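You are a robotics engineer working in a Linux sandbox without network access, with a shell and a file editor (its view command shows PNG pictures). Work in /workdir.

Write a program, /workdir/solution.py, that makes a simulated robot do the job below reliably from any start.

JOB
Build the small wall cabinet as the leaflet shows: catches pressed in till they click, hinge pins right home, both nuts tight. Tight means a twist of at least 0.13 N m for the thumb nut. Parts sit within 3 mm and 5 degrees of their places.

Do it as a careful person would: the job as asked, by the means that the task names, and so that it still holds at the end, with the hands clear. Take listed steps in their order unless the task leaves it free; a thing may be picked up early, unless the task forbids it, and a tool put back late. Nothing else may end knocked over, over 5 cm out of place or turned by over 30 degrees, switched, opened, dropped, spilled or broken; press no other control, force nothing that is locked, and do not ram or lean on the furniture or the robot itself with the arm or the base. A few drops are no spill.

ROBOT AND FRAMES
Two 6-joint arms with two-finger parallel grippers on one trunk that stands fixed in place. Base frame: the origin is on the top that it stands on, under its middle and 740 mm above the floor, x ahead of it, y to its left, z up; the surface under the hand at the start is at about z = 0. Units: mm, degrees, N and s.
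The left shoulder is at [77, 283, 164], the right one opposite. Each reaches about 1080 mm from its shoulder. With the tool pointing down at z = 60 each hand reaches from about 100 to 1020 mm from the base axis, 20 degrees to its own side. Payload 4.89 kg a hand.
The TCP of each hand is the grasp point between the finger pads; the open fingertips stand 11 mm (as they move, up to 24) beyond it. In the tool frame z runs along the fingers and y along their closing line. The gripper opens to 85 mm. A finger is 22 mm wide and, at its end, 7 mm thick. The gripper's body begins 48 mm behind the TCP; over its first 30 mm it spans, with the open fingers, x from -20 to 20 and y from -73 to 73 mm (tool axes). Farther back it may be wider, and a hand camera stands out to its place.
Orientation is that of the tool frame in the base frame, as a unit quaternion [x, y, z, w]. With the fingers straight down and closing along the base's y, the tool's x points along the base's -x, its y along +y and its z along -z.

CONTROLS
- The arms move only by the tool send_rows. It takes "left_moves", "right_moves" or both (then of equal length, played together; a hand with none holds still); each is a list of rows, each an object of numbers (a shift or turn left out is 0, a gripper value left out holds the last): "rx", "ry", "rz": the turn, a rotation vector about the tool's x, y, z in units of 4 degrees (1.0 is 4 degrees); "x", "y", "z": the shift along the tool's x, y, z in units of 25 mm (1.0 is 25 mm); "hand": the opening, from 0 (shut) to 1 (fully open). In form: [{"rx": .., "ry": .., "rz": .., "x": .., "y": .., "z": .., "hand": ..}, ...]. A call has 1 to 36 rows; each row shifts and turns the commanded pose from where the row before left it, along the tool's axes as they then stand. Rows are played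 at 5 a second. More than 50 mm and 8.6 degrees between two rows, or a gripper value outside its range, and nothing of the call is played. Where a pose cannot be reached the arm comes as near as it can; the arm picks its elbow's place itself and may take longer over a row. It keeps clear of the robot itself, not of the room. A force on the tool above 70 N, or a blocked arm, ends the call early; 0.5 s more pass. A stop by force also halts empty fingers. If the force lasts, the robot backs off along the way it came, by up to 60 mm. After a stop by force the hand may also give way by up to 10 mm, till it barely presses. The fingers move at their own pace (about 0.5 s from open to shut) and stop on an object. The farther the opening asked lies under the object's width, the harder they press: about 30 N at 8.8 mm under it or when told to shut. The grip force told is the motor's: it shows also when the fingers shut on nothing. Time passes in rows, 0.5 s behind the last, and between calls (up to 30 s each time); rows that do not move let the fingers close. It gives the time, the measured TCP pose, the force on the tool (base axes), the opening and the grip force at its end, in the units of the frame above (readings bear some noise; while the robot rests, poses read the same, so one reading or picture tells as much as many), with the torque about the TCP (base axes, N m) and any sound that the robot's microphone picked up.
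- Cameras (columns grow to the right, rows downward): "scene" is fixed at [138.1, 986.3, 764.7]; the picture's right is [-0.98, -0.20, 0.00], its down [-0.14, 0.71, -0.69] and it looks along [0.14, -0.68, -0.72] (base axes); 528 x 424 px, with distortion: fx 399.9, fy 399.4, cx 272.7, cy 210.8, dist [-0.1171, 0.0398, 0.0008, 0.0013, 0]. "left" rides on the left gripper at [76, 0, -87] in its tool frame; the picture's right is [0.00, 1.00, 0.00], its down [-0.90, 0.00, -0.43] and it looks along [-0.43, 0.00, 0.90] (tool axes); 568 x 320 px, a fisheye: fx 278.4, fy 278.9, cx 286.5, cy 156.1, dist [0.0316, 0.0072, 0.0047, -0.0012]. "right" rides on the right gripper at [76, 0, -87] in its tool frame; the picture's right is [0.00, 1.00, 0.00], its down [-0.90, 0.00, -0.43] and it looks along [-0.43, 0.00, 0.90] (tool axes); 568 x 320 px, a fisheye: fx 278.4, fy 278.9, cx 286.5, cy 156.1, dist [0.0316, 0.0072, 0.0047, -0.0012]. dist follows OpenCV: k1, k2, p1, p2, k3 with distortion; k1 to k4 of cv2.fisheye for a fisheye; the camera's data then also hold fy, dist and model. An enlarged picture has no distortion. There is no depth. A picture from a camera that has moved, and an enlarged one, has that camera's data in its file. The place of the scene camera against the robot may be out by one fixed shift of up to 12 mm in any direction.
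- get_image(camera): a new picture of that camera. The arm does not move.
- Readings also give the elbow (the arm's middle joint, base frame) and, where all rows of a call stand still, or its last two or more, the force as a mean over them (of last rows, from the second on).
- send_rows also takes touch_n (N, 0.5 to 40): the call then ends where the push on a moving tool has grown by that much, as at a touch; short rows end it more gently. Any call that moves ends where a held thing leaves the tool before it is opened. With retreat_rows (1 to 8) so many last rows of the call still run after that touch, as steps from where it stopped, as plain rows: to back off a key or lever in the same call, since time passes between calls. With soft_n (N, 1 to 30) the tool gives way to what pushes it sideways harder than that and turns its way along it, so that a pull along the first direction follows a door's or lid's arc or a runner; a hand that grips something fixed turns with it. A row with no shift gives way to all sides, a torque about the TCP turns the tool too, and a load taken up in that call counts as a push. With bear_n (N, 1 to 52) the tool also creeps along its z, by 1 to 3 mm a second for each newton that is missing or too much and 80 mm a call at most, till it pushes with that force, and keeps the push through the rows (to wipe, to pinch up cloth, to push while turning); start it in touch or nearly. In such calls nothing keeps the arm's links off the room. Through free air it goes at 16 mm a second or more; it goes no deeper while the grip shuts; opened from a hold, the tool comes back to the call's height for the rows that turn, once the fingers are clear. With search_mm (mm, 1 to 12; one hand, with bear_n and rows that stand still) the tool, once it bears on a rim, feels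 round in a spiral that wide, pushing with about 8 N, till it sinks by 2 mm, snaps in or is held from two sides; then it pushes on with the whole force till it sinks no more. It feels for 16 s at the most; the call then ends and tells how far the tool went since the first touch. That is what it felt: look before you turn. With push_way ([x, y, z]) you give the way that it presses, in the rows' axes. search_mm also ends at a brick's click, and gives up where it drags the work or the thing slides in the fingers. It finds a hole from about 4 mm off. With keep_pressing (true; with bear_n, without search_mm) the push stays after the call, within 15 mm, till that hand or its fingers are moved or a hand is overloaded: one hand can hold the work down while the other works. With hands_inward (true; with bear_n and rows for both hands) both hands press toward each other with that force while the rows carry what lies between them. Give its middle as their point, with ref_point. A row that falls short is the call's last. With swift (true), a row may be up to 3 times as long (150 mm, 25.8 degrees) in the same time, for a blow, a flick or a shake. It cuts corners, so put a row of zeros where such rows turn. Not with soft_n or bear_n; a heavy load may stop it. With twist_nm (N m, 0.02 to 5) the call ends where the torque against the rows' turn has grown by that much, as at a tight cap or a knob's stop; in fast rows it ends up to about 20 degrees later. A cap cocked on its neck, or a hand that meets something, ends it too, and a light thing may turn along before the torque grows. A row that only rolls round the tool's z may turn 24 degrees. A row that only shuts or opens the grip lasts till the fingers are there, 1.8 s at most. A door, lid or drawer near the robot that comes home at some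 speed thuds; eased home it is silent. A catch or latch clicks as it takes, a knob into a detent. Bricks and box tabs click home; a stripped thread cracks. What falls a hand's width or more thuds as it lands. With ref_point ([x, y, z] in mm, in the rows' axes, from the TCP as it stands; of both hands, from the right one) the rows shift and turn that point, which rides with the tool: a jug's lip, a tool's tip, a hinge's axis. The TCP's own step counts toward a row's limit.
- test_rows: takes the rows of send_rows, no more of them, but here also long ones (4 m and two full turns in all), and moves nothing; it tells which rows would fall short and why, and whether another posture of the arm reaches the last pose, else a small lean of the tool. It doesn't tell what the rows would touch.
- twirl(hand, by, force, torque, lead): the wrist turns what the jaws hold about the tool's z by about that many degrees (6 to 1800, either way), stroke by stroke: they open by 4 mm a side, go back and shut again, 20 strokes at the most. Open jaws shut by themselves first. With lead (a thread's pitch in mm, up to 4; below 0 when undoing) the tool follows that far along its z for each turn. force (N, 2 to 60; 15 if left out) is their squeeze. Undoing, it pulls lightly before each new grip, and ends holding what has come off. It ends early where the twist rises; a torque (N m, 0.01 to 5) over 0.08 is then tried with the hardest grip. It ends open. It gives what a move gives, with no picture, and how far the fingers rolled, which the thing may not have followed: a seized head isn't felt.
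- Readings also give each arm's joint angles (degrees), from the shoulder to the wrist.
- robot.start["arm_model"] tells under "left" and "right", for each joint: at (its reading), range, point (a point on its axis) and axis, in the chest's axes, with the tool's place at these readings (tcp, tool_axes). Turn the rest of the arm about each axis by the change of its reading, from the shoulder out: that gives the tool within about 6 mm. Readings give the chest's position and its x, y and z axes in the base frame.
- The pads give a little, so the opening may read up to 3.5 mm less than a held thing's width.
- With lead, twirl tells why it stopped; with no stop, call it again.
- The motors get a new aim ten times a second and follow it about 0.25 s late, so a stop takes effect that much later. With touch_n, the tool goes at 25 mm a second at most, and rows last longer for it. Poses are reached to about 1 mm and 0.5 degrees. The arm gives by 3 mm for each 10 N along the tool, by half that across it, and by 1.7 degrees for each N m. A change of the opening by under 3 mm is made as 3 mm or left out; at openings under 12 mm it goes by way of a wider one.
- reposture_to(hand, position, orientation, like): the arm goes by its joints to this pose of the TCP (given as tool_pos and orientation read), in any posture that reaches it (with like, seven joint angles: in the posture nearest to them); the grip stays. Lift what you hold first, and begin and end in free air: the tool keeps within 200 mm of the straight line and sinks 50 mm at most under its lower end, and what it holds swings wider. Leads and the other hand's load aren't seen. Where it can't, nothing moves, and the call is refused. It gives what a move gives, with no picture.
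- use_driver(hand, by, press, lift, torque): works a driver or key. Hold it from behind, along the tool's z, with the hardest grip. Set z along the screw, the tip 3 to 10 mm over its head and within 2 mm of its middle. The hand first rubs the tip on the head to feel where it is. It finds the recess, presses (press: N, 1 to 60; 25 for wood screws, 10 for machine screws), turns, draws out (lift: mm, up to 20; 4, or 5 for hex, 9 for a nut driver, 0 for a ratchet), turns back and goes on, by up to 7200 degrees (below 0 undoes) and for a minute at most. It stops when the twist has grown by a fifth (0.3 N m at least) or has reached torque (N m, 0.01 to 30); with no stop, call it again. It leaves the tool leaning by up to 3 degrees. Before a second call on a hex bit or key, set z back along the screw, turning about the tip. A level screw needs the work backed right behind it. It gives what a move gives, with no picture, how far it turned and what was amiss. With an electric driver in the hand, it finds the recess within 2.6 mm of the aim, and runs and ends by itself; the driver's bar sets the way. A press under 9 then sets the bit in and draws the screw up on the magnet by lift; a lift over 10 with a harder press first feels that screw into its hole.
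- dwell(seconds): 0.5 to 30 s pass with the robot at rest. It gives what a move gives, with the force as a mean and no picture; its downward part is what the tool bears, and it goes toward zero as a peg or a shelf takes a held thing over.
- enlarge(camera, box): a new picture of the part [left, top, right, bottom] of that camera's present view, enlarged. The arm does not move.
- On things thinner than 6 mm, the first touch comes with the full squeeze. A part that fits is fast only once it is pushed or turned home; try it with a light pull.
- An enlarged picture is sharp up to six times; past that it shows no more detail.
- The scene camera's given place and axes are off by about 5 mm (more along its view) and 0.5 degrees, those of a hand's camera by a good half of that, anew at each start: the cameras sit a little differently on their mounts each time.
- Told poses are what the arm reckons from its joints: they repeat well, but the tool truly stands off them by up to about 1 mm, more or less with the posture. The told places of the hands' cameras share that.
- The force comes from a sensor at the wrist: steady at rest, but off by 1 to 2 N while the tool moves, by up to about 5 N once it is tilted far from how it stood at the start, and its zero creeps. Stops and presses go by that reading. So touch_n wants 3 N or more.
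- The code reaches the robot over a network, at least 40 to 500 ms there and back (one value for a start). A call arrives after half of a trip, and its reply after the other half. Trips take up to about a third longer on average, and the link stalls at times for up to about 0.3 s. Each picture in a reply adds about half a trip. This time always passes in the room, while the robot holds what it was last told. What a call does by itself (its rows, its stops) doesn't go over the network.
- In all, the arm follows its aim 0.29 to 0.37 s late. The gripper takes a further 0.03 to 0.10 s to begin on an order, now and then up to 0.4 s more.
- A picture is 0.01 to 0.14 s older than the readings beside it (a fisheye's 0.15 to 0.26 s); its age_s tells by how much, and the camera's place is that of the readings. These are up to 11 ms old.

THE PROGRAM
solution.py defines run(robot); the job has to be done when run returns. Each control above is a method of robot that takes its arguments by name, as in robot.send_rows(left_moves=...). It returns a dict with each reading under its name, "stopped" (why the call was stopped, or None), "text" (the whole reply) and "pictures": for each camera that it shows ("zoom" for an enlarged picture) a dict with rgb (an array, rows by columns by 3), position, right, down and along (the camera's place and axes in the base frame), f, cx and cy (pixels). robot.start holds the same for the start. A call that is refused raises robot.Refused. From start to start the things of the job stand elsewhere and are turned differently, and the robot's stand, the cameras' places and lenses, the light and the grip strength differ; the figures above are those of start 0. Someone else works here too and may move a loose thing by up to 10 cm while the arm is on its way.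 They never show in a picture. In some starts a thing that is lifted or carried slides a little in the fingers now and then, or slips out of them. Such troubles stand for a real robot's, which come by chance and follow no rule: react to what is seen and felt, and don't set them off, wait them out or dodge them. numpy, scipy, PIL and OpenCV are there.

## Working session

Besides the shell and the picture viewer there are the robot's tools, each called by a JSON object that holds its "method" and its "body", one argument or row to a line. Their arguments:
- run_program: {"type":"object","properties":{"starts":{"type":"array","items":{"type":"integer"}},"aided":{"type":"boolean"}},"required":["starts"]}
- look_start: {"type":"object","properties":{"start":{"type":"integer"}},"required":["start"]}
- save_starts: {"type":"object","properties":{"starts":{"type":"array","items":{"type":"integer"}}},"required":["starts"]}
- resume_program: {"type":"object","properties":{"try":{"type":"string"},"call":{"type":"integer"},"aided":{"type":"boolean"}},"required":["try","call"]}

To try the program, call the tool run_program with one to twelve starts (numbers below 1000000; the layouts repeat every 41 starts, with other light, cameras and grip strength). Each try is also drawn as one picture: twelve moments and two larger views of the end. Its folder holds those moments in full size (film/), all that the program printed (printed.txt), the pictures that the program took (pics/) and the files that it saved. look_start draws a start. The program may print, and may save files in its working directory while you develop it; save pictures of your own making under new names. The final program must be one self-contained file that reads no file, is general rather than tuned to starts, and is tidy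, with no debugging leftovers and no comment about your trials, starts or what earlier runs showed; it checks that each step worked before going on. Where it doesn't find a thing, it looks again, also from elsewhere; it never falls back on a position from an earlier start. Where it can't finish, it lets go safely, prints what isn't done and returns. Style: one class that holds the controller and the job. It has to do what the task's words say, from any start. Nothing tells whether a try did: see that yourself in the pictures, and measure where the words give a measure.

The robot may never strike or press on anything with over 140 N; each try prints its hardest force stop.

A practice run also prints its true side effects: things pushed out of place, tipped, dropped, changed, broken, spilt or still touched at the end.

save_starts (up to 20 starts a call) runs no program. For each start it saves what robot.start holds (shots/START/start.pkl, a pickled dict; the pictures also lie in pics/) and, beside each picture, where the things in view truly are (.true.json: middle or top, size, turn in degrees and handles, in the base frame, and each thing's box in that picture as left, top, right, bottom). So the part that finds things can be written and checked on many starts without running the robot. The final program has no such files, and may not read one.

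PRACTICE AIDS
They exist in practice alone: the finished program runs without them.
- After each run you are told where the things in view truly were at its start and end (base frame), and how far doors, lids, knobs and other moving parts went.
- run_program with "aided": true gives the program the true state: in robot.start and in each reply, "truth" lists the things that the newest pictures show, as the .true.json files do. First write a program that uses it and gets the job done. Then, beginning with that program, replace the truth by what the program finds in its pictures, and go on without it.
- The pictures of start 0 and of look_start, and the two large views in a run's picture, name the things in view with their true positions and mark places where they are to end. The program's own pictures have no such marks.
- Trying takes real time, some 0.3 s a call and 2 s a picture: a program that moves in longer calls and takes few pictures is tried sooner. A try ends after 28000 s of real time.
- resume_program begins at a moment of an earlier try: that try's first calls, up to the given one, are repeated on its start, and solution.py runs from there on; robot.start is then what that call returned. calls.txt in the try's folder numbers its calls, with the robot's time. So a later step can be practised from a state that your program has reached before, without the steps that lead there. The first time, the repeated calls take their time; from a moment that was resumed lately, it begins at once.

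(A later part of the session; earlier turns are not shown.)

```bash
cd /workdir && cat src/10_head.py src/15_shapes.py
```

```text
"""Builds the small wall cabinet with two arms and their hand cameras.

Lengths are in mm, angles in degrees. Poses are 4 x 4 matrices in the base frame.
"""
from functools import lru_cache
from types import SimpleNamespace

import cv2
import numpy as np
from scipy.ndimage import gaussian_filter1d
from scipy.spatial.distance import cdist
from scipy.spatial.transform import Rotation

HANDS = ("left", "right")
SIDE = {"left": 1, "right": -1}
OTHER = {"left": "right", "right": "left"}
UP = np.array([0.0, 0.0, 1.0])

# The cabinet in its own frame: x along its length, hinges towards -y, z from the table.
RIM, FLOOR = 85.0, 6.0
GROOVES = (-46.0, 46.0)
NOTCHES = (-108.0, -13.0, 79.0)
NOTCH_FLOOR = 70.0
BLOCKS = ((113.0, 88.0), (-75.0, 88.0))
BLOCK_TOP = 71.5
HINGE_Y, HINGE_Z = -117.0, 85.5
# The door in its own frame: the cabinet's axes, z from its underside.
DOOR_THICK, STUD_TOP = 12.0, 48.0
STUDS = ((-48.0, 90.0), (48.0, 90.0))


def shift(x=0.0, y=0.0, z=0.0):
    T = np.eye(4)
    T[:3, 3] = x, y, z
    return T


def spin(vector):
    """The turn by a rotation vector in degrees."""
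    T = np.eye(4)
    T[:3, :3] = Rotation.from_rotvec(vector, degrees=True).as_matrix()
    return T


def frame(point, yaw=0.0):
    return shift(*point) @ spin(UP * yaw)


def inv(T):
    out = np.eye(4)
    out[:3, :3] = T[:3, :3].T
    out[:3, 3] = -T[:3, :3].T @ T[:3, 3]
    return out


def at(T, points):
    return np.asarray(points, float) @ T[:3, :3].T + T[:3, 3]


def yaw_of(T):
    return np.degrees(np.arctan2(T[1, 0], T[0, 0]))


def turn_between(A, B):
    """The rotation vector from A to B, in A's axes."""
    return Rotation.from_matrix(A[:3, :3].T @ B[:3, :3]).as_rotvec(degrees=True)


def wrap(angle):
    return (angle + 180.0) % 360.0 - 180.0


def norm(v):
    return np.linalg.norm(v, axis=-1)


def unit(v):
    return v / np.maximum(norm(v), 1e-9)[..., None]


def beads(a, b, radius, count):
    """Balls (x, y, z, radius) in a row."""
    return np.c_[np.linspace(a, b, count), np.full(count, float(radius))]


def fingertip(width):
    """How far the fingertips stand beyond the TCP at an opening."""
    return np.sqrt(57.06 ** 2 - (width / 2 - 5.0) ** 2) - 32.85


DOWN = spin((0, 180, 0))
LIE = spin((0, 90, 0))
MOUNT = shift(76, 0, -87) @ spin((0, -25.5, 0)) @ spin((0, 0, 90))
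MAST = beads((-15, 0, 20), (-180, 0, 800), 45, 18)
WALL_X = 830.0
PARKING = (75.0, 120.0, 160.0, -140.0)



# An outline is an array of edge points: place, direction of the edge, direction to its brighter side.

def line(a, b, bright, step=3.0):
    a, b = np.asarray(a, float), np.asarray(b, float)
    count = max(1, int(norm(b - a) / step))
    points = a + (b - a) * ((np.arange(count) + 0.5) / count)[:, None]
    return np.c_[points, np.tile(np.r_[unit(b - a), bright], (count, 1))]


def circle(centre, radius, bright, count=24):
    """A level circle that is brighter outside (1) or inside (-1)."""
    angles = np.linspace(0, 2 * np.pi, count, endpoint=False)
    out = np.c_[np.cos(angles), np.sin(angles), np.zeros(count)]
    return np.c_[np.asarray(centre, float) + radius * out, np.cross(UP, out), bright * out]


def oblong(x, y, z, step=3.0):
    """A bright level face with its corners at plus and minus x and y."""
    return np.vstack([line((-x + 1, s * y, z), (x - 1, s * y, z), (0, -s, 0), step) for s in (1, -1)]
                     + [line((s * x, -y + 1, z), (s * x, y - 1, z), (-s, 0, 0), min(step, y / 8)) for s in (1, -1)])


def flanks(eye, radius, low, high, bright, step=1.5):
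    """The two sides of a cylinder round the z axis, as seen from the eye."""
    towards = np.r_[eye[:2], 0] / max(norm(eye[:2]), radius * 1.01)
    cosine = radius / max(norm(eye[:2]), radius * 1.01)
    outs = [cosine * towards + s * np.sqrt(1 - cosine ** 2) * np.cross(UP, towards) for s in (1, -1)]
    return np.vstack([line(radius * out + low * UP, radius * out + high * UP, bright * out, step) for out in outs])


def end_arc(eye, radius, z, facing, bright, count=24):
    """The part of a cylinder's end (facing up: 1, down: -1) that borders on the background."""
    edges = circle((0, 0, z), radius, 1, count)
    side_seen = ((eye - edges[:, :3]) * edges[:, 6:]).sum(1) > 0
    edges[:, 6:] = bright * (edges[:, 6:] + facing * UP)
    return edges[side_seen != ((eye[2] - z) * facing > 0)]


def moved(T, edges):
    return np.c_[at(T, edges[:, :3]), edges[:, 3:6] @ T[:3, :3].T, edges[:, 6:] @ T[:3, :3].T]


def cabinet_outline(eye):
    edges = []
    for s in (1, -1):
        edges += [line((s * 150, -107, RIM), (s * 150, 107, RIM), (-s, 0, 0)),
                  line((-90, s * 110, RIM), (90, s * 110, RIM), (0, -s, 0)),
                  line((s * 138, -94, RIM), (s * 138, -6, RIM), (s, 0, 0)),
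                  line((s * 138, 94, RIM), (s * 138, 6, RIM), (s, 0, 0))]
        for a, b in ((-135, -115), (-101, -52), (-40, -20), (-6, 40), (52, 72), (86, 135)):
            edges.append(line((a, s * 98, RIM), (b, s * 98, RIM), (0, s, 0)))
        for k in (1, -1):
            for x in [x + k * 3.4 for x in GROOVES] + [x + k * 4.4 for x in NOTCHES]:
                edges.append(line((x, s * 99.5, RIM), (x, s * 101.5, RIM), (k, 0, 0), 1))
            edges.append(line((s * 139.5, k * 3.4, RIM), (s * 141.5, k * 3.4, RIM), (0, k, 0), 1))
    return np.vstack(edges)


def finger_outline(width):
    """The fingertips in the tool frame, as the hand's camera sees them against a bright ground."""
    tip, half, edges = fingertip(width) + 0.1, width / 2, []
    for s in (1, -1):
        edges += [line((8.5, s * (half + 1), tip), (8.5, s * (half + 5.5), tip), (0, 0, 1), 0.4),
                  line((10.7, s * (half + 6.6), tip - 6), (10.7, s * (half + 6.6), tip - 14), (0, s, 0), 0.7),
                  line((6, s * half, tip), (-6, s * half, tip), (0, -s, 0), 1.0)]
    return np.vstack(edges)


def lying(outline):
    """The outline of a round part, with its z axis laid along x."""
    return lambda eye: moved(LIE, outline(at(inv(LIE), eye)))


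def door_outline(eye):
    return oblong(150, 110, DOOR_THICK, 4.0)


def knuckle_outline(spans, z):
    """Bright hinge knuckles that reach over these spans of x, on either side."""
    return lambda eye: np.vstack([moved(shift(s * (a + b) / 2, HINGE_Y, z), oblong((b - a) / 2, 4, 4, 1.0))
                                  for a, b in spans for s in (1, -1)])


def leaflet_outline(eye):
    return np.vstack([line((0, -207, 0), (0, 207, 0), (1, 0, 0), 6.0),
                      *(line((2, s * 210, 0), (40, s * 210, 0), (0, -s, 0), 2.0) for s in (1, -1))])


def block_outline(eye):
    return circle((0, 0, 0), 4.3, 1, 40)


def shelf_outline(eye):
    edges = oblong(102, 3, 36)
    slot = [line((s * 3.4, -2, 36), (s * 3.4, 2, 36), (s, 0, 0), 0.8) for s in (1, -1)]
    return np.vstack([edges[np.abs(edges[:, 0]) > 5], *slot])


def divider_outline(eye):
    return oblong(142, 3, 29)


def bar_outline(eye):
    return np.vstack([oblong(80, 8, 4), circle((48, 0, 4), 3.7, 1, 12), circle((-48, 0, 4), 3.7, 1, 12)])


def rail_outline(eye):
    return np.vstack([flanks(eye, 4, -101, 101, -1, 3.0), *(end_arc(eye, 4, s * 102.5, s, -1, 32) for s in (1, -1))])


def pin_outline(eye):
    """Its tip is towards z."""
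    return np.vstack([flanks(eye, 6, -33.5, -16.5, -1), flanks(eye, 2.5, -12, 29, -1), end_arc(eye, 5.4, -35.5, -1, -1),
                      [edge for edge in end_arc(eye, 6, -15.5, 1, -1, 36) if abs(np.cross(unit(eye), edge[:3])[2]) > 3]])


def catch_outline(eye):
    """Its magnet is towards z."""
    return np.vstack([flanks(eye, 7, -2, 9, 1, 0.8), flanks(eye, 4, -9.3, -5, 1, 0.8), end_arc(eye, 3.3, -10.5, -1, 1, 16),
                      end_arc(eye, 7, 9.5, 1, 1, 32)])


def standing_catch_outline(eye):
    return np.vstack([flanks(eye, 7, -2, 9, 1, 0.8), end_arc(eye, 7, -2.5, -1, 1, 32), end_arc(eye, 7, 9.5, 1, 1, 32)])


def spacer_outline(eye):
    return np.vstack([circle((0, 0, 10), 7, -1, 32), circle((0, 0, 10), 3.3, 1, 20)])


def nut_outline(eye):
    return circle((0, 0, 6.5), 8.8, -1, 36)


def lightness(rgb):
    return rgb.mean(-1)


def greenness(rgb):
    return rgb @ np.float32([-0.5, 2, -1])


def redness(rgb):
    return 200 * (rgb[..., 0] - rgb[..., 1]) / (rgb[..., 0] + rgb[..., 1] + 20)


def yellowness(rgb):
    return rgb[..., 0] - rgb[..., 2]


def is_gold(colours):
    body = np.median(colours([(x, 0, 4) for x in range(-32, -17, 2)]), 0)
    grounds = [np.median(colours([(x, y, -14) for x in range(-10, 20, 5)]), 0) for y in (-15, 15)]
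    return body[2] < 0.6 * body[0] and all(yellowness(body) > yellowness(ground) + 45 for ground in grounds) \
        and any(ground[2] > 0.6 * ground[0] for ground in grounds)


def is_black(colours):
    body = np.median(colours(circle((-3, 0, 3), 3, 1)[:, :3]), 0)
    ground = colours(circle((0, 0, -6), 17, 1)[:, :3])
    return body.max() < 125 and np.mean(greenness(ground) > 1.3 * greenness(body) + 2) > 0.7


def is_domed(colours):
    middle, edge = (np.median(lightness(colours(circle((0, 0, 8), r, 1)[:, :3]))) for r in (1.5, 5.2))
    return middle > 0.7 * edge


def box(half, centre=(0, 0, 0), turn=(0, 0, 0)):
    return shift(*centre) @ spin(turn), np.array(half, float)


def from_above(tips, width, x=0.0, lean=0.0):
    """The tool in a part's frame: fingers shut to `width` along y, the middle of their tips at (x, 0, tips)."""
    return shift(x, 0, tips) @ spin((0, lean, 0)) @ DOWN @ shift(z=-fingertip(width))


def kind(outline, shade, heights, boxes, turn=180, step=2.5, scale=2.0, least=0.6, looks=None, count=1,
         width=0.0, opening=0.0, grasps=(), alike=()):
    """What a kind of thing looks like, where it may lie, how big it is and how it is taken."""
    return SimpleNamespace(**locals())


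HALF_TURN = [spin(UP * yaw) for yaw in (0, 180)]
ROUND = [spin(UP * yaw) for yaw in range(0, 360, 15)]
ROLLS = [spin((roll, 0, 0)) for roll in (0, 18, -18)]
KINDS = {
    "cabinet": kind(cabinet_outline, lightness, (0.0,),
                    [box((150, 110, 3), (0, 0, 3))] + [box((11, 10, 6), (x, y, BLOCK_TOP - 6)) for x, y in BLOCKS]
                    + [part for s in (1, -1) for part in (box((6, 110, RIM / 2), (s * 144, 0, RIM / 2)),
                                                          box((150, 6, RIM / 2), (0, s * 104, RIM / 2)),
                                                          box((26, 6.5, 6.5), (s * 124, HINGE_Y, HINGE_Z)))],
                    step=2.0, scale=3.0, least=0.58),
    "door": kind(door_outline, lightness, (30.0,),
                 [box((150, 110, 6), (0, 0, 6))] + [box((3, 3, 18), (x, y, 30)) for x, y in STUDS]
                 + [box((11, 6.5, 6.5), (s * 124, HINGE_Y, 0.5)) for s in (1, -1)],
                 scale=3.5, least=0.55, width=6.0, opening=30.0, alike=[np.eye(4)],
                 grasps=[frame((x, y, 0), np.degrees(np.arctan2(-x, y)) + flip) @ from_above(14.0, 6.0)
                         for x, y in STUDS for flip in (0, 180)]),
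    "leaflet": kind(leaflet_outline, lightness, (0.0,), [box((15, 212, 150), (81, 0, 127), (0, 27, 0)),
                                                         box((60, 212, 60), (130, 0, 60))],
                    turn=0, scale=3.5, least=0.35),
    "rack": kind(None, None, (0.0,), [box((80, 123, 3), (0, 0, 3)), box((5, 123, 11), (62, 0, 11)),
                                      box((5, 123, 11), (-62, 0, 11))]),
    "strip": kind(None, None, (0.0,), [box((200, 20, 5), (0, 0, 5))]),
    "shelf": kind(shelf_outline, lightness, (42.0,), [box((102, 3, 36))], count=2, width=6.0, opening=22.0,
                  grasps=[from_above(14.0, 6.0)], alike=HALF_TURN),
    "divider": kind(divider_outline, lightness, (35.0,), [box((142, 3, 29))], step=2.0, width=6.0, opening=22.0,
                    grasps=[from_above(7.0, 6.0)], alike=HALF_TURN),
    "rail": kind(lying(rail_outline), redness, (22.0, 4.0), [box((102.5, 4, 4))], step=3.0, count=3, width=8.0,
                 opening=22.0, grasps=[from_above(-6.5, 8.0)], alike=HALF_TURN),
    "bar": kind(bar_outline, lightness, (4.0, 22.0), [box((80, 8, 4))], step=3.0, least=0.68, width=16.0,
                opening=28.0, grasps=[from_above(-2.5, 16.0)], alike=HALF_TURN),
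    "pin": kind(lying(pin_outline), yellowness, (24.0, 6.0), [box((10, 6, 6), (-25.5, 0, 0)), box((25, 2.5, 2.5), (10, 0, 0))],
                turn=360, step=7.5, scale=1.5, looks=is_gold, count=2, width=12.0, opening=26.0, alike=ROLLS,
                grasps=[shift(-29.5) @ flip @ from_above(-5.5, 12.0) for flip in HALF_TURN]),
    "lying catch": kind(lying(catch_outline), greenness, (7.0,), [box((10.5, 7, 7))], turn=360, step=20.0, scale=1.2,
                        least=0.5, looks=is_black, count=2, width=14.0, opening=28.0, alike=[np.eye(4)]),
    "standing catch": kind(standing_catch_outline, lightness, (12.5,), [box((7, 7, 10.5))], turn=0, scale=1.0,
                           least=0.5, width=14.0, opening=28.0, grasps=[from_above(-0.5, 14.0, -3.0)], alike=ROUND),
    "spacer": kind(spacer_outline, lightness, (10.0, 20.0), [box((7, 7, 10))], turn=0, scale=1.0, least=0.68,
                   count=2, width=14.0, opening=28.0, grasps=[from_above(-4.0, 14.0)], alike=ROUND),
    "nut": kind(nut_outline, lightness, (8.5, 18.5), [box((9, 9, 8.5))], turn=0, scale=1.0, least=0.68,
                looks=is_domed, count=2, width=20.0, opening=34.0, grasps=[from_above(-5.0, 20.0)], alike=ROUND),
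}


@lru_cache(None)
def filling(name):
    """Balls that fill a kind of thing."""
    balls = []
    for centre, half in KINDS[name].boxes:
        radius = min(max(half.min(), 5.0), 10.0)
        steps = [np.linspace(-1, 1, int(np.ceil(h / radius))) * (h - radius) if h > radius + 1 else [0] for h in half]
        points = at(centre, np.reshape(np.meshgrid(*steps), (3, -1)).T)
        balls.append(np.c_[points, np.full(len(points), radius)])
    return np.vstack(balls)


def corners(name, margin=0.0):
    signs = np.reshape(np.meshgrid(*[(-1, 1)] * 3), (3, -1)).T
    return np.vstack([at(centre, signs * (half + (margin, margin, 0))) for centre, half in KINDS[name].boxes])
```

```bash
cd /workdir && cat src/20_motion.py src/30_vision.py
```

```text
class CabinetBuilder:
    """The controller of both arms, and the job."""

    def __init__(self, robot):
        self.robot = robot
        self.state = robot.start
        self.mount = {hand: MOUNT for hand in HANDS}
        self.opening = {hand: 85.0 for hand in HANDS}
        self.held = {hand: None for hand in HANDS}
        self.things = []
        self.cabinet = None
        self.door = None
        self.survey_pictures = []
        self.calibrated = set()
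        pictures, model = robot.start["pictures"], robot.start["arm_model"]
        self.lens = {hand: pictures[hand] for hand in HANDS}
        told = [np.array(model[hand]["tool_axes"]).T @ MOUNT[:3, :3] for hand in HANDS]
        seen = [self.camera_axes(pictures[hand]) for hand in HANDS]
        self.axes_fix = Rotation.from_matrix([a @ b.T for a, b in zip(told, seen)]).mean().as_matrix()

    # ------------------------------------------------------------------ readings

    def call(self, name, **arguments):
        reply = getattr(self.robot, name)(**arguments)
        if "clock" in reply:
            self.state = reply
        return reply

    def pose(self, hand):
        T = shift(*self.state[hand + "_tool_pos"])
        T[:3, :3] = Rotation.from_quat(self.state[hand + "_orientation"]).as_matrix()
        return T

    def width(self, hand):
        return self.state[hand + "_gripper_width"]

    def force(self, hand):
        return np.array(self.state[hand + "_contact_force"])

    def torque(self, hand):
        return np.array(self.state[hand + "_ft_torque"])

    # ------------------------------------------------------------------ reach and clearance

    @staticmethod
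    def joints(hand, T):
        """The joint angles and the links (as balls) of an arm with its tool at T; None out of reach."""
        mirror = np.array([1.0, SIDE[hand], 1.0])
        tool_x, tool_z = T[:3, 0] * mirror, T[:3, 2] * mirror
        base = np.array([60.0, 420.0, 164.0])
        wrist3 = T[:3, 3] * mirror - 241.8 * tool_z
        out = wrist3 - base
        radius = np.hypot(out[0], out[1])
        if radius < 140:
            return None
        heading = np.arctan2(out[1], out[0]) + np.arcsin(134 / radius)
        ahead = np.array([np.cos(heading), np.sin(heading), 0.0])
        inward = np.array([ahead[1], -ahead[0], 0.0])
        in_plane = np.hypot(tool_z @ ahead, tool_z[2])
        axis = (tool_z @ ahead * UP - tool_z[2] * ahead) / max(in_plane, 1e-6)
        wrist2 = wrist3 - 100 * axis
        far, high = (wrist2 - base) @ ahead, wrist2[2] - base[2]
        cosine = (far ** 2 + high ** 2 - 425 ** 2 - 392 ** 2) / (2 * 425 * 392)
        if abs(cosine) > 1:
            return None
        bend = np.arccos(cosine)
        lean = np.arctan2(far, high) - np.arctan2(392 * np.sin(bend), 425 + 392 * cosine)
        q = np.degrees([-heading, lean, bend, lean + bend - np.arctan2(axis @ ahead, axis[2]) + np.pi / 2,
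                        np.arctan2(in_plane, tool_z @ inward),
                        np.arctan2(tool_x @ np.cross(tool_z, axis), -tool_x @ axis)])
        q[3] = (q[3] + 76) % 360 - 76
        if (q < (-168, -93, 8, -63, 12, -173)).any() or (q > (168, 110, 162.5, 270, 168, 173)).any():
            return None
        elbow = base + 425 * (np.sin(lean) * ahead + np.cos(lean) * UP)
        wrist1 = wrist2 - 127 * inward
        inner = np.vstack([beads(base - 150 * UP, base, 62, 5), beads(base + 35 * inward, base + 138 * inward, 60, 4),
                           beads(base + 138 * inward + (elbow - base) * 0.15, elbow + 138 * inward, 50, 10)])
        middle = np.vstack([beads(elbow + 138 * inward, elbow, 60, 3), beads(elbow, wrist1, 42, 9)])
        outer = np.vstack([beads(wrist1, wrist2, 42, 4), beads(wrist2, wrist3, 42, 3),
                           beads(wrist3 - 15 * tool_z, wrist3 + 100 * tool_z, 40, 4)])
        for balls in (inner, middle, outer):
            balls[:, :3] *= mirror
        return q, inner, middle, outer

    @staticmethod
    @lru_cache(64)
    def gripper_balls(width):
        """The gripper and its camera in the tool frame."""
        tip, half = fingertip(width), width / 2
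        balls = [[0, 0, -72, 26], [0, 0, -100, 37], [0, 0, -128, 38], [55, 0, -120, 20],
                 [81, 10, -98, 19], [81, -10, -98, 19]]
        for s in (1, -1):
            balls += [[x, s * (half + 3.3), tip - z, 3.4] for x in (-7.6, 0, 7.6) for z in (3.4, 10, 17)]
            balls += [[x, s * (half + 6), tip - 25, 7.5] for x in (-4, 4)]
            balls += [[x, s * (half + 12), tip - 40, 11] for x in (-4, 4)]
            balls += [[0, s * (half + 19), tip - 54, 14], [0, s * (0.5 * half + 36), -47, 14],
                      [0, s * (0.25 * half + 48), -65, 14], [0, s * 34, -75, 20]]
        return np.array(balls, float)

    def hand_balls(self, hand, T, width=None):
        """The gripper at T with what it holds."""
        balls, thing = self.gripper_balls(self.width(hand) if width is None else width), self.held[hand]
        if thing is not None:
            balls = np.vstack([balls, np.c_[at(thing.in_hand, filling(thing.name)[:, :3]), filling(thing.name)[:, 3]]])
        return np.c_[at(T, balls[:, :3]), balls[:, 3]]

    @staticmethod
    def gap(a, b):
        return (cdist(a[:, :3], b[:, :3]) - a[:, None, 3] - b[None, :, 3]).min()

    def robot_gap(self, hand, T, width=None, other=None):
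        """The least distance of the hand at T from the robot itself, the other hand being at `other`."""
        arm = self.joints(hand, T)
        if arm is None:
            return -np.inf
        moving = np.vstack([arm[3], self.hand_balls(hand, T, width)])
        least = self.gap(moving, arm[1])
        moving = np.vstack([moving, arm[2], arm[1][-8:]])
        least = min(least, self.gap(moving, MAST))
        other = self.pose(OTHER[hand]) if other is None else other
        rest = self.joints(OTHER[hand], other)
        if rest is not None:
            least = min(least, self.gap(moving, np.vstack([*rest[1:], self.hand_balls(OTHER[hand], other)])))
        return least

    def clearance(self, balls, ignore=()):
        """The least distance of balls from the wall and the known things."""
        boxes = [(thing.pose @ centre, half) for thing in self.things for centre, half in KINDS[thing.name].boxes
                 if not any(thing is other for other in (*ignore, *self.held.values()))]
        least = (WALL_X - balls[:, 0] - balls[:, 3]).min()
        if boxes:
            centres, halves = (np.array(column) for column in zip(*boxes))
            outside = np.abs((balls[:, :3] - centres[:, None, :3, 3]) @ centres[:, :3, :3]) - halves[:, None]
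            least = min(least, (norm(np.maximum(outside, 0)) + np.minimum(outside.max(2), 0) - balls[:, 3]).min())
        return least

    def room_gap(self, hand, T, width=None):
        """The least distance of the arm with its hand at T from the table and the known things."""
        balls = np.vstack([*self.joints(hand, T)[2:], self.hand_balls(hand, T, width)])
        return min(self.clearance(balls), (balls[:, 2] - balls[:, 3]).min())

    # ------------------------------------------------------------------ motion

    @staticmethod
    def rows_along(poses, step=48.0, turn=8.4):
        rows = []
        for A, B in zip(poses, poses[1:]):
            way, rotation = B[:3, 3] - A[:3, 3], turn_between(A, B)
            count = int(max(norm(way) / step, norm(rotation) / turn)) + 1
            for i in range(count):
                axes = (A @ spin(rotation * i / count))[:3, :3]
                values = np.r_[axes.T @ way / 25, rotation / 4] / count
                rows.append(dict(zip(("x", "y", "z", "rx", "ry", "rz"), values.tolist())))
        return rows

    def send(self, hand, rows, **options):
        """Plays rows, and gives the last reply."""
        for first in range(0, len(rows), 36):
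            reply = self.call("send_rows", **{hand + "_moves": rows[first:first + 36]}, **options)
            if reply["stopped"] or "out of reach" in reply["text"]:
                break
        return reply

    def move(self, hand, *poses, step=48.0, turn=8.4, rest=0, opening=None, **options):
        """Goes through the poses in straight lines and stands still for `rest` rows."""
        rows = self.rows_along([self.pose(hand), *poses], step, turn) + [{} for _ in range(rest)]
        if opening is not None:
            self.opening[hand] = opening
            rows[0]["hand"] = opening / 85
        return self.send(hand, rows, **options)

    def slide(self, hand, way, **options):
        """Shifts the tool by a vector in the base frame."""
        return self.move(hand, shift(*way) @ self.pose(hand), **options)

    def grip(self, hand, opening):
        self.opening[hand] = opening
        return self.send(hand, [{"hand": opening / 85}])

    @staticmethod
    def arcs(hand, A, B):
        """The ways from A to B round the arm's base, for each way of turning the wrist."""
        base = np.array([60.0, 420.0 * SIDE[hand]])

        def coordinates(T):
            out = T[:2, 3] - base
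            axis = np.cross(-UP, T[:3, 2])
            tilt = unit(axis) * np.degrees(np.arctan2(norm(axis), -T[2, 2]))
            return np.r_[np.arctan2(out[1], out[0]), norm(out), T[2, 3], yaw_of(spin(-tilt) @ T @ DOWN), tilt]

        a, b = coordinates(A), coordinates(B)
        short = wrap(b[3] - a[3])
        for roll in (short, short - np.copysign(360, short)):
            change = b - a
            change[3] = roll
            length = np.hypot(change[0] * max(a[1], b[1]), norm(change[1:3]))
            count = int(max(length / 46, np.hypot(roll, norm(change[4:])) / 8.2)) + 1
            steps = [a + change * i / count for i in range(1, count + 1)]
            yield [shift(*base + c[1] * np.array([np.cos(c[0]), np.sin(c[0])]), c[2]) @ spin(c[4:])
                   @ spin(UP * c[3]) @ DOWN for c in steps]

    def way_is_clear(self, hand, poses, width, margin):
        last = self.joints(hand, self.pose(hand))
        for T in poses:
            arm = self.joints(hand, T)
            if arm is None or (last is not None and np.abs(arm[0] - last[0]).max() > 90):
                return False
            last = arm
        return all(self.robot_gap(hand, T, width) > 0 and self.room_gap(hand, T, width) > margin for T in poses)

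    def ways(self, hand, goal, width):
        """Ways to the goal that are clear of what is known: up, round the base and down. Low ones first."""
        start = self.pose(hand)
        base = np.array([60.0, 420.0 * SIDE[hand]])
        for rise in (0, 40, 90, 160, 240):
            height = max(start[2, 3], goal[2, 3]) + rise
            A, B = shift(z=height - start[2, 3]) @ start, shift(z=height - goal[2, 3]) @ goal
            easy = [shift(*unit(T[:2, 3] - base) * (np.clip(norm(T[:2, 3] - base), 430, 700) - norm(T[:2, 3] - base)))
                    @ T for T in (A, B)]
            for stops in ([A, B], [A, *easy, B]):
                legs = [list(self.arcs(hand, P, Q)) for P, Q in zip(stops, stops[1:])]
                for choice in (0, 1):
                    across = [T for i, leg in enumerate(legs) for T in leg[choice if i == len(legs) // 2 else 0]]
                    if self.way_is_clear(hand, across, width, 12.0):
                        yield [T for T, wanted in ((A, height > start[2, 3] + 1),) if wanted] + across \
                            + [T for T, wanted in ((goal, height > goal[2, 3] + 1),) if wanted]

    def travel(self, hand, goal, opening=None, rest=3, step=48.0, turn=8.4):
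        """Takes the hand through free air to a pose. False if no way was found or it was stopped."""
        width = self.width(hand) if opening is None else max(opening, self.width(hand))
        for tried, way in enumerate(self.ways(hand, goal, width)):
            if tried > 5:
                break
            outline = self.rows_along([self.pose(hand), *way[len(way) // 36::len(way) // 36 + 1], goal], 2000, 170)
            if "every row is in reach" not in self.call("test_rows", **{hand + "_moves": outline[:36]})["text"]:
                continue
            reply = self.move(hand, *way, step=step, turn=turn, rest=rest, opening=opening)
            if reply["stopped"]:
                return False
            if norm(self.pose(hand)[:3, 3] - goal[:3, 3]) < 8:
                return True
            break
        return False

    def parked(self, hand, heading=75.0):
        """A pose out of the other hand's way, the arm pointing `heading` degrees to its own side."""
        side = SIDE[hand]
        return frame((60, 420 * side, 340), heading * side) @ shift(450, -134 * side, 0) @ DOWN

    def park(self, hand, heading=75.0):
        goal = self.parked(hand, heading)
        return norm(self.pose(hand)[:3, 3] - goal[:3, 3]) < 20 or self.travel(hand, goal, rest=0)

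    # ------------------------------------------------------------------ pictures

    @staticmethod
    def camera_axes(picture):
        return Rotation.from_matrix(np.array([picture["right"], picture["down"], picture["along"]]).T).as_matrix()

    def shoot(self, hand, points):
        """An enlarged picture from a hand at rest that just holds these points."""
        seen = at(inv(self.pose(hand) @ self.mount[hand]), points)
        seen = seen[:, :2] / np.maximum(seen[:, 2:], 0.4 * norm(seen)[:, None])
        low, high = seen.min(0), seen.max(0)
        middle, half = (low + high) / 2, max((high - low).max() / 2, 0.17)
        ends = np.array([middle - (half, 0), middle + (half, 0)])
        lens = self.lens[hand]
        angle = np.arctan(norm(ends))
        angle = angle * (1 + np.polyval(np.r_[lens["dist"][::-1], 0], angle ** 2))
        pixels = (lens["cx"], lens["cy"]) + lens["f"] * angle[:, None] * unit(ends)
        rows, columns = lens["rgb"].shape[:2]
        row = int(np.clip(pixels[:, 1].mean(), 4, rows - 4))
        box = [int(np.clip(pixels[0, 0], 0, columns - 60)), row - 4, int(np.clip(pixels[1, 0], 60, columns)), row + 4]
        picture = self.call("enlarge", camera=hand, box=box)["pictures"]["zoom"]
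        tool = self.pose(hand)
        tool[:3, :3] = self.axes_fix @ self.camera_axes(picture) @ MOUNT[:3, :3].T
        picture = {"rgb": picture["rgb"].astype(np.float32), "f": picture["f"], "hand": hand, "tool": tool,
                   "centre": np.array([picture["cx"], picture["cy"]]), "width": self.width(hand)}
        picture["free"] = self.free_view(picture)
        return picture

    @staticmethod
    def ring(centre, radius, count=16):
        angles = np.linspace(0, 2 * np.pi, count, endpoint=False)
        return np.asarray(centre, float) + radius * np.c_[np.cos(angles), np.sin(angles), np.zeros(count)]
```

```bash
cd /workdir && cat src/35_fit.py src/40_find.py
```

```text
    def camera(self, picture):
        return picture["tool"] @ self.mount[picture["hand"]]

    @staticmethod
    def project(picture, points):
        """Pixels of points given in the camera's frame."""
        return picture["centre"] + picture["f"] * points[..., :2] / np.maximum(points[..., 2:], 1.0)

    def free_view(self, picture):
        """The mask of a picture's pixels that neither the robot nor its load hides."""
        hand = picture["hand"]
        balls = []
        for h, T in ((hand, picture["tool"]), (OTHER[hand], self.pose(OTHER[hand]))):
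            arm = self.joints(h, T)
            balls += [self.hand_balls(h, T) + (0, 0, 0, 2.0 if h in self.calibrated else 6.0)]
            balls += [links + (0, 0, 0, 14.0) for links in (arm or ())[1:2 if h == hand else 4]]
        balls = np.vstack(balls)
        centres = at(inv(self.camera(picture)), balls[:, :3])
        mask = np.ones(picture["rgb"].shape[:2], np.uint8)
        for centre, radius in zip(centres, balls[:, 3]):
            if centre[2] > radius + 4:
                across = unit(np.cross(centre, (1.0, 0.0, 0.0)))
                rim = at(np.c_[across, np.cross(unit(centre), across), centre, centre], self.ring((0, 0, 0), radius))
                cv2.fillConvexPoly(mask, self.project(picture, rim).clip(-4000, 4000).astype(np.int32), 0)
        mask[:4], mask[-4:], mask[:, :4], mask[:, -4:] = 0, 0, 0, 0
        return mask

    def in_sight(self, picture, points):
        """Which of the points (camera frame) the picture shows."""
        pixels = self.project(picture, points).clip(0, np.array(picture["free"].shape[::-1]) - 1).astype(int)
        return (points[..., 2] > 10) & (picture["free"][pixels[..., 1], pixels[..., 0]] > 0)

    def flatten(self, picture, image, centre, cells, scale):
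        """An image of the picture as a map of the level plane round a centre, and where that map holds."""
        steps = np.arange(-cells, cells + 1) * scale
        points = np.asarray(centre, float) + np.dstack([*np.meshgrid(steps, steps), np.zeros((len(steps),) * 2)])
        points = at(inv(self.camera(picture)), points)
        blur = 0.4 * scale * picture["f"] / max(self.camera(picture)[2, 3] - centre[2], 50.0)
        pixels = self.project(picture, points).astype(np.float32)
        flat = cv2.remap(cv2.GaussianBlur(image, (0, 0), blur), pixels[..., 0], pixels[..., 1], cv2.INTER_LINEAR,
                         None, cv2.BORDER_REPLICATE)
        return flat, self.in_sight(picture, points)

    @staticmethod
    def traced(edges, mapping):
        """Edges on a plane that `mapping` takes points to: places, directions and normals to the brighter side."""
        places = mapping(edges[:, :3])
        along = unit(mapping(edges[:, :3] + 0.1 * edges[:, 3:6]) - places)
        normals = along[:, ::-1] * (-1, 1)
        normals[((mapping(edges[:, :3] + 0.1 * edges[:, 6:]) - places) * normals).sum(1) < 0] *= -1
        return places, along, normals

    def scan(self, picture, shade, outline, pose, radius, turns, scale, count=1):
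        """The best places (score, pose) of an outline, shifted up to a radius from a pose and turned about z."""
        eye = self.camera(picture)[:3, 3]
        level = at(pose, outline(at(inv(pose), eye))[:, :3])[:, 2].mean()
        centre = np.r_[pose[:2, 3], level]
        poses = [shift(*centre) @ spin(UP * turn) @ shift(*-centre) @ pose for turn in turns]
        traces = [self.traced(moved(T, outline(at(inv(T), eye))),
                              lambda p: (eye + (p - eye) * (level - eye[2]) / (p[:, 2:] - eye[2]) - centre)[:, :2] / scale)
                  for T in poses]
        margin = int(max(np.abs(trace[0]).max() for trace in traces)) + 2
        cells = margin + int(radius / scale)
        flat, seen = self.flatten(picture, shade(picture["rgb"]), centre, cells, scale)
        flat = cv2.GaussianBlur(flat, (0, 0), 0.7)
        slope = np.array(np.gradient(flat)[::-1])
        maps = np.float32(np.r_[slope / (np.hypot(*slope) + 0.03 * np.abs(flat) + 1.0), [np.ones_like(flat)]] * seen)
        scores = []
        for places, _, normals in traces:
            sums = []
            for layer, values in zip(maps, (*normals.T, 1.0)):
                template = np.zeros((2 * margin + 1,) * 2, np.float32)
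                np.add.at(template, tuple(np.round(places[:, ::-1] + margin).astype(int).T), values)
                sums.append(cv2.matchTemplate(layer, template, cv2.TM_CCORR))
            scores.append((sums[0] + sums[1]) / (0.2 * len(places) + 0.8 * np.maximum(sums[2], 0.4 * len(places))))
        best, which = np.max(scores, 0), np.argmax(scores, 0)
        rows, columns = np.nonzero(best >= cv2.dilate(best, np.ones((2 * int(6 / scale) + 3,) * 2)))
        order = np.argsort(-best[rows, columns])[:count]
        return [(float(best[r, c]), shift(*(np.array([c, r]) - cells + margin) * scale) @ poses[which[r, c]])
                for r, c in zip(rows[order], columns[order])]

    def colours(self, picture, points):
        """The picture's colours at points of the base frame."""
        pixels = self.project(picture, at(inv(self.camera(picture)), points)).astype(np.float32)[None]
        return cv2.remap(picture["rgb"], pixels, None, cv2.INTER_LINEAR, None, cv2.BORDER_REPLICATE)[0]

    def match(self, picture, shade, edges, reach):
        """For edges in the camera's frame: the nearest like edges in the picture, their normals and contrasts."""
        pixels, along, normals = self.traced(edges, lambda points: self.project(picture, points))
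        steps = np.arange(-np.ceil(reach) - 3, np.ceil(reach) + 3.1, 0.5)
        profile = 0
        for offset in (-1.5, 0, 1.5):
            grid = ((pixels + offset * along)[:, None] + normals[:, None] * steps[:, None]).astype(np.float32)
            profile += cv2.remap(shade, grid[..., 0], grid[..., 1], cv2.INTER_LINEAR, None, cv2.BORDER_REPLICATE) / 3
        slope = 2 * gaussian_filter1d(profile, 1.6, axis=1, order=1)
        slope = np.where(edges[:, 6:].any(1)[:, None], slope, np.abs(slope))
        peaks = np.zeros(slope.shape, bool)
        peaks[:, 5:-5] = (slope[:, 5:-5] >= slope[:, 4:-6]) & (slope[:, 5:-5] > slope[:, 6:-4])
        merit = np.where(peaks, np.sqrt(np.maximum(slope, 0)) * np.exp(-0.5 * (steps / reach) ** 2), 0)
        best, rows = merit.argmax(1).clip(1, len(steps) - 2), np.arange(len(edges))
        a, b, c = (slope[rows, best + k] for k in (-1, 0, 1))
        offsets = steps[best] + (0.25 * (a - c) / np.minimum(a - 2 * b + c, -1e-6)).clip(-0.5, 0.5)
        return pixels + normals * offsets[:, None], normals, np.where(merit[rows, best] > 0, b, 0)

    def fit(self, views, pose, spread, reaches=(4.0, 2.0, 1.0, 0.5), hidden=True):
        """Moves a pose till its outlines lie on the edges of the pictures.

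        A view is (picture, shade, outline). `spread` tells how far the pose may be off along and round its
        own axes, `reaches` how far (mm) each round looks. Gives the pose and the share of edges found.
        """
        spread, values, share = np.asarray(spread, float), np.zeros(6), 0.0
        shades = [np.ascontiguousarray(shade(picture["rgb"]), np.float32) for picture, shade, _ in views]

        def placed(v):
            return pose @ shift(*v[:3] * spread[:3]) @ spin(v[3:] * spread[3:])

        for reach in reaches:
            pairs = []
            for (picture, _, outline), shade in zip(views, shades):
                to_camera = inv(self.camera(picture))
                T = to_camera @ placed(values)
                edges = outline(inv(T)[:3, 3])
                if hidden:
                    edges = edges[self.in_sight(picture, at(T, edges[:, :3]))]
                if len(edges) >= 4:
                    pixels = max(reach * picture["f"] / np.median(at(T, edges[:, :3])[:, 2]), 1.5)
                    found = self.match(picture, shade, moved(T, edges), pixels)
                    pairs.append((picture, to_camera, edges[:, :3], *found, np.full(len(edges), pixels)))
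            if not pairs:
                return pose, 0.0
            contrast, width = (np.concatenate([pair[i] for pair in pairs]) for i in (5, 6))
            trust = np.minimum(contrast / (0.5 * np.percentile(contrast, 70) + 1e-6), 1) * (contrast > 1.0)

            def misses(v):
                return np.concatenate([((self.project(picture, at(to_camera @ placed(v), points)) - aims) * normals)
                                       .sum(1) for picture, to_camera, points, aims, normals, _, _ in pairs])

            for softness in (1.0, 0.5, 0.3, 0.3):
                miss = misses(values)
                slopes = np.array([(misses(values + 1e-3 * e) - miss) / 1e-3 for e in np.eye(6)])
                weight = trust / (1 + (miss / (softness * width)) ** 2) ** 2 / np.maximum(width / 3, 1) ** 2
                values -= np.linalg.solve(slopes * weight @ slopes.T + np.eye(6), slopes @ (weight * miss) + values)
            share = np.mean((np.abs(misses(values)) < np.maximum(0.6 * width, 1.0)) & (contrast > 1.5))
        return placed(values), share

    # ------------------------------------------------------------------ finding things

    def add(self, name, pose):
        thing = SimpleNamespace(name=name, pose=pose, seat=None, in_hand=None)
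        self.things.append(thing)
        return thing

    def forget(self, thing):
        self.things = [other for other in self.things if other is not thing]

    def loose(self, *names):
        return [thing for thing in self.things if thing.name in names and thing.seat is None]

    def set_cabinet(self, pose):
        self.cabinet.pose = pose
        for thing in self.things:
            if thing.seat is not None:
                thing.pose = pose @ thing.seat

    def taken_up(self, name, pose, but=None):
        """Whether another known thing is at this place."""
        for thing in self.things:
            if thing is not but and thing.name != "strip" and (thing.name != "rack" or KINDS[name].boxes[0][1][0] < 50):
                outline, place = corners(thing.name, 6.0), at(inv(thing.pose), pose[:3, 3])
                if (place > outline.min(0))[:2].all() and (place < outline.max(0))[:2].all():
                    return True
        return False

    def spot(self, picture, name, pose, radius, turns=None, count=40):
        """The places (score, pose) round a pose where a picture shows a thing of this kind, best first."""
        sort = KINDS[name]
        turns = np.arange(0, max(sort.turn, 1), sort.step) if turns is None else turns
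        scale = min(sort.scale, max(radius / 30, sort.scale / 2))
        return [(score, T) for score, T in self.scan(picture, sort.shade, sort.outline, pose, radius, turns, scale, count)
                if score > sort.least and (not sort.looks or sort.looks(lambda points: self.colours(picture, at(T, points))))]

    def pick_out(self, name, pictures, count):
        """Adds the best new things of a kind that the pictures show."""
        found = [(score, T, picture) for picture in pictures for score, T in
                 self.spot(picture, name, frame((*at(picture["tool"], (-20, 0, 0))[:2], KINDS[name].heights[0])), 330)]
        added = []
        for _, T, picture in sorted(found, key=lambda entry: -entry[0]):
            if len(added) < count and 0 < T[0, 3] < 640 and not self.taken_up(name, T):
                if name in ("cabinet", "door"):
                    T = self.hinge_side(picture, name, T)
                added.append(self.add(name, T))
        return added

    def hinge_side(self, picture, name, pose):
        """The pose or its half turn, whichever has the knuckles where the picture shows them."""
        outline = knuckle_outline(((98, 112), (136, 150)), HINGE_Z) if name == "cabinet" else knuckle_outline(((113, 135),), 0.5)
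        pose, _ = self.fit([(picture, lightness, KINDS[name].outline)], pose, (5, 5, 5, 0, 0, 2), (4, 2, 1))
        return max((pose @ S for S in HALF_TURN),
                   key=lambda T: self.scan(picture, lightness, outline, T, 4, (0,), 1.0)[0][0])

    def overview(self, hand, place, yaw):
        if self.go(hand, frame(place, yaw) @ DOWN, opening=85):
            self.survey_pictures.append(self.shoot(hand, at(self.pose(hand) @ MOUNT, [(-0.66, -0.9, 1), (0.66, 0.42, 1)])))

    def survey(self):
        """Looks over the table and notes where everything lies."""
        for hand, place, yaw in (("left", (450, 600, 400), 0), ("left", (430, 230, 400), 0), ("left", (330, 520, 380), -80),
                                 ("left", (260, 170, 380), -100), ("right", (400, -170, 400), 0),
                                 ("right", (300, -380, 380), 60), ("right", (240, -20, 380), 100)):
            self.overview(hand, place, yaw)
        self.take_stock()

    def take_stock(self):
        pictures = self.survey_pictures
        self.cabinet, = self.pick_out("cabinet", pictures, 1)
        far_side = at(self.cabinet.pose, corners("cabinet"))[:, 0].max()
        behind = frame((far_side + 30, self.cabinet.pose[1, 3], 0))
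        leaflets = [entry for picture in pictures for entry in self.spot(picture, "leaflet", behind, 140, (-2, 0, 2))
                    if 0 < entry[1][0, 3] - far_side < 90]
        self.add("leaflet", max(leaflets, key=lambda entry: entry[0])[1] if leaflets else shift(-15) @ behind)
        self.door, = self.pick_out("door", pictures, 1)
        for name in ("shelf", "divider", "rail", "bar", "pin", "spacer", "nut"):
            self.pick_out(name, pictures, KINDS[name].count)
        divider, rails = self.loose("divider"), self.loose("rail")
        if divider and rails:
            side = np.sign(at(inv(divider[0].pose), rails[0].pose[:3, 3])[1])
            self.add("rack", divider[0].pose @ shift(0, side * 106, -35))
        pins = [thing.pose[:3, 3] for thing in self.loose("pin")]
        if len(pins) == 2:
            along = pins[1] - pins[0]
            strip = self.add("strip", frame((*np.mean(pins, 0)[:2], 0), np.degrees(np.arctan2(along[1], along[0]))))
            for x in (-18, 18):
                hole = strip.pose @ shift(x, 0, 12.5)
                if max([score for picture in pictures for score, _ in self.spot(picture, "standing catch", hole, 7)],
                       default=0) > 0.62:
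                    self.add("standing catch", hole)
        self.pick_out("lying catch", pictures, 2 - len(self.loose("standing catch")))

    def examine(self, hand, thing, radius=14.0):
        """Measures a thing from where the hand is; False if it is not within the radius of its known place."""
        sort = KINDS[thing.name]
        picture = self.shoot(hand, at(thing.pose, corners(thing.name, radius + 6)))
        span = 3 * sort.step if radius < 30 else sort.turn / 2
        turns = np.arange(-span, span + 0.1, sort.step / 2) if sort.turn else (0,)
        eye, found = self.camera(picture)[:3, 3], []
        for height in {thing.pose[2, 3], *sort.heights}:
            guess = shift(*(thing.pose[:3, 3] - eye) * (height - thing.pose[2, 3]) / (thing.pose[2, 3] - eye[2])) @ thing.pose
            found += [entry for entry in self.spot(picture, thing.name, guess, radius, turns, 5)
                      if not self.taken_up(thing.name, entry[1], thing)][:1]
        fits = [self.fit([(picture, sort.shade, sort.outline)], T, (3, 3, 0.3, 0, 0.1, 5 * bool(sort.turn)), (2, 1, 0.5, 0.3))
                for _, T in found]
        self.note(thing.name, "examine", [(round(s, 2), T[:3, 3].round(1), round(yaw_of(T), 2), round(share, 2))
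                                          for (s, _), (T, share) in zip(found, fits)])
        if not fits:
            return False
        best = int(np.argmax([score + share for (score, _), (_, share) in zip(found, fits)]))
        thing.pose = frame(fits[best][0][:3, 3], yaw_of(fits[best][0]))
        return True

    def find_cabinet(self, picture, radius=12.0):
        """Measures the cabinet in a picture; False if it is not within the radius of its known place."""
        name = "cabinet" if self.door.seat is None else "door"
        offset = np.eye(4) if self.door.seat is None else self.door.seat
        span = 2.0 if radius < 30 else 30.0
        found = self.scan(picture, lightness, KINDS[name].outline, self.cabinet.pose @ offset, radius,
                          np.arange(-span, span + 0.1, 1.0), 1.5 if radius < 30 else 2.5)
        pose, share = self.fit([(picture, lightness, KINDS[name].outline)], found[0][1], (4, 4, 0.5, 0.05, 0.05, 2),
                               (2.5, 1.2, 0.6, 0.4))
        self.note("cabinet", round(found[0][0], 2), round(share, 2), (pose @ inv(offset))[:3, 3].round(2), round(yaw_of(pose @ inv(offset)), 2))
        if share < 0.7:
            return False
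        pose = pose @ inv(offset)
        self.set_cabinet(frame(pose[:3, 3], yaw_of(pose)))
        return True

    def over_cabinet(self, hand, height, opening=None):
        """Takes the hand over the cabinet, the camera looking across it."""
        centre = self.cabinet.pose[:3, 3]
        yaw = (yaw_of(self.cabinet.pose) + 45) % 90 - 45
        towards = unit(np.array([60.0, 420.0 * SIDE[hand], 0.0]) - centre)
        return any(self.go(hand, frame(centre + nearer * towards, yaw) @ shift(-25, 0, height) @ DOWN, opening=opening)
                   for nearer in (0, 40, 80, 130))

    def look_for_cabinet(self, hand):
        for height, radius in ((250, 130), (340, 160)):
            if self.over_cabinet(hand, height):
                picture = self.shoot(hand, at(self.cabinet.pose, corners("cabinet", height / 5)))
                if self.find_cabinet(picture) or self.find_cabinet(picture, radius):
                    return picture
        raise RuntimeError("the cabinet was not found")

    def calibrate(self, hand):
        """Finds how the camera sits on the hand: its tilt from the cabinet's rim, its place from the fingers."""
        if hand in self.calibrated:
            return
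        high = self.look_for_cabinet(hand)
        rim, share = self.fit([(high, lightness, cabinet_outline)], self.cabinet.pose, (5, 5, 5, 1, 1, 1), (2, 1, 0.5, 0.5))
        if share > 0.8 and self.door.seat is None:
            turn = spin(high["tool"][:3, :3].T @ np.degrees(np.cross(rim[:3, 2], UP)))
            self.mount[hand] = shift(*MOUNT[:3, 3]) @ turn @ shift(*-MOUNT[:3, 3]) @ MOUNT
        views = []
        for opening in (24.0, 70.0):
            self.over_cabinet(hand, 150 if self.door.seat is None else 200, opening)
            half, tip = self.width(hand) / 2 + 14, fingertip(self.width(hand))
            picture = self.shoot(hand, at(self.pose(hand), [(11, y, z) for y in (-half, half) for z in (tip + 12, tip - 20)]))
            picture["tool"] = np.eye(4)
            views.append((picture, lightness, lambda eye, width=picture["width"]: finger_outline(width)))
        fingers, _ = self.fit(views[:1], np.eye(4), (6, 6, 0, 0, 0, 0), (7, 3, 1), hidden=False)
        fingers, share = self.fit(views, fingers, (4, 4, 4, 0, 0, 0.5), (3, 1.5, 0.6, 0.3), hidden=False)
        self.mount[hand] = inv(fingers) @ self.mount[hand]
        self.note("mount", hand, round(share, 2), (self.mount[hand] - MOUNT)[:3, 3].round(2), turn_between(MOUNT, self.mount[hand]).round(2))
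        self.calibrated.add(hand)
        self.find_cabinet(high)
```

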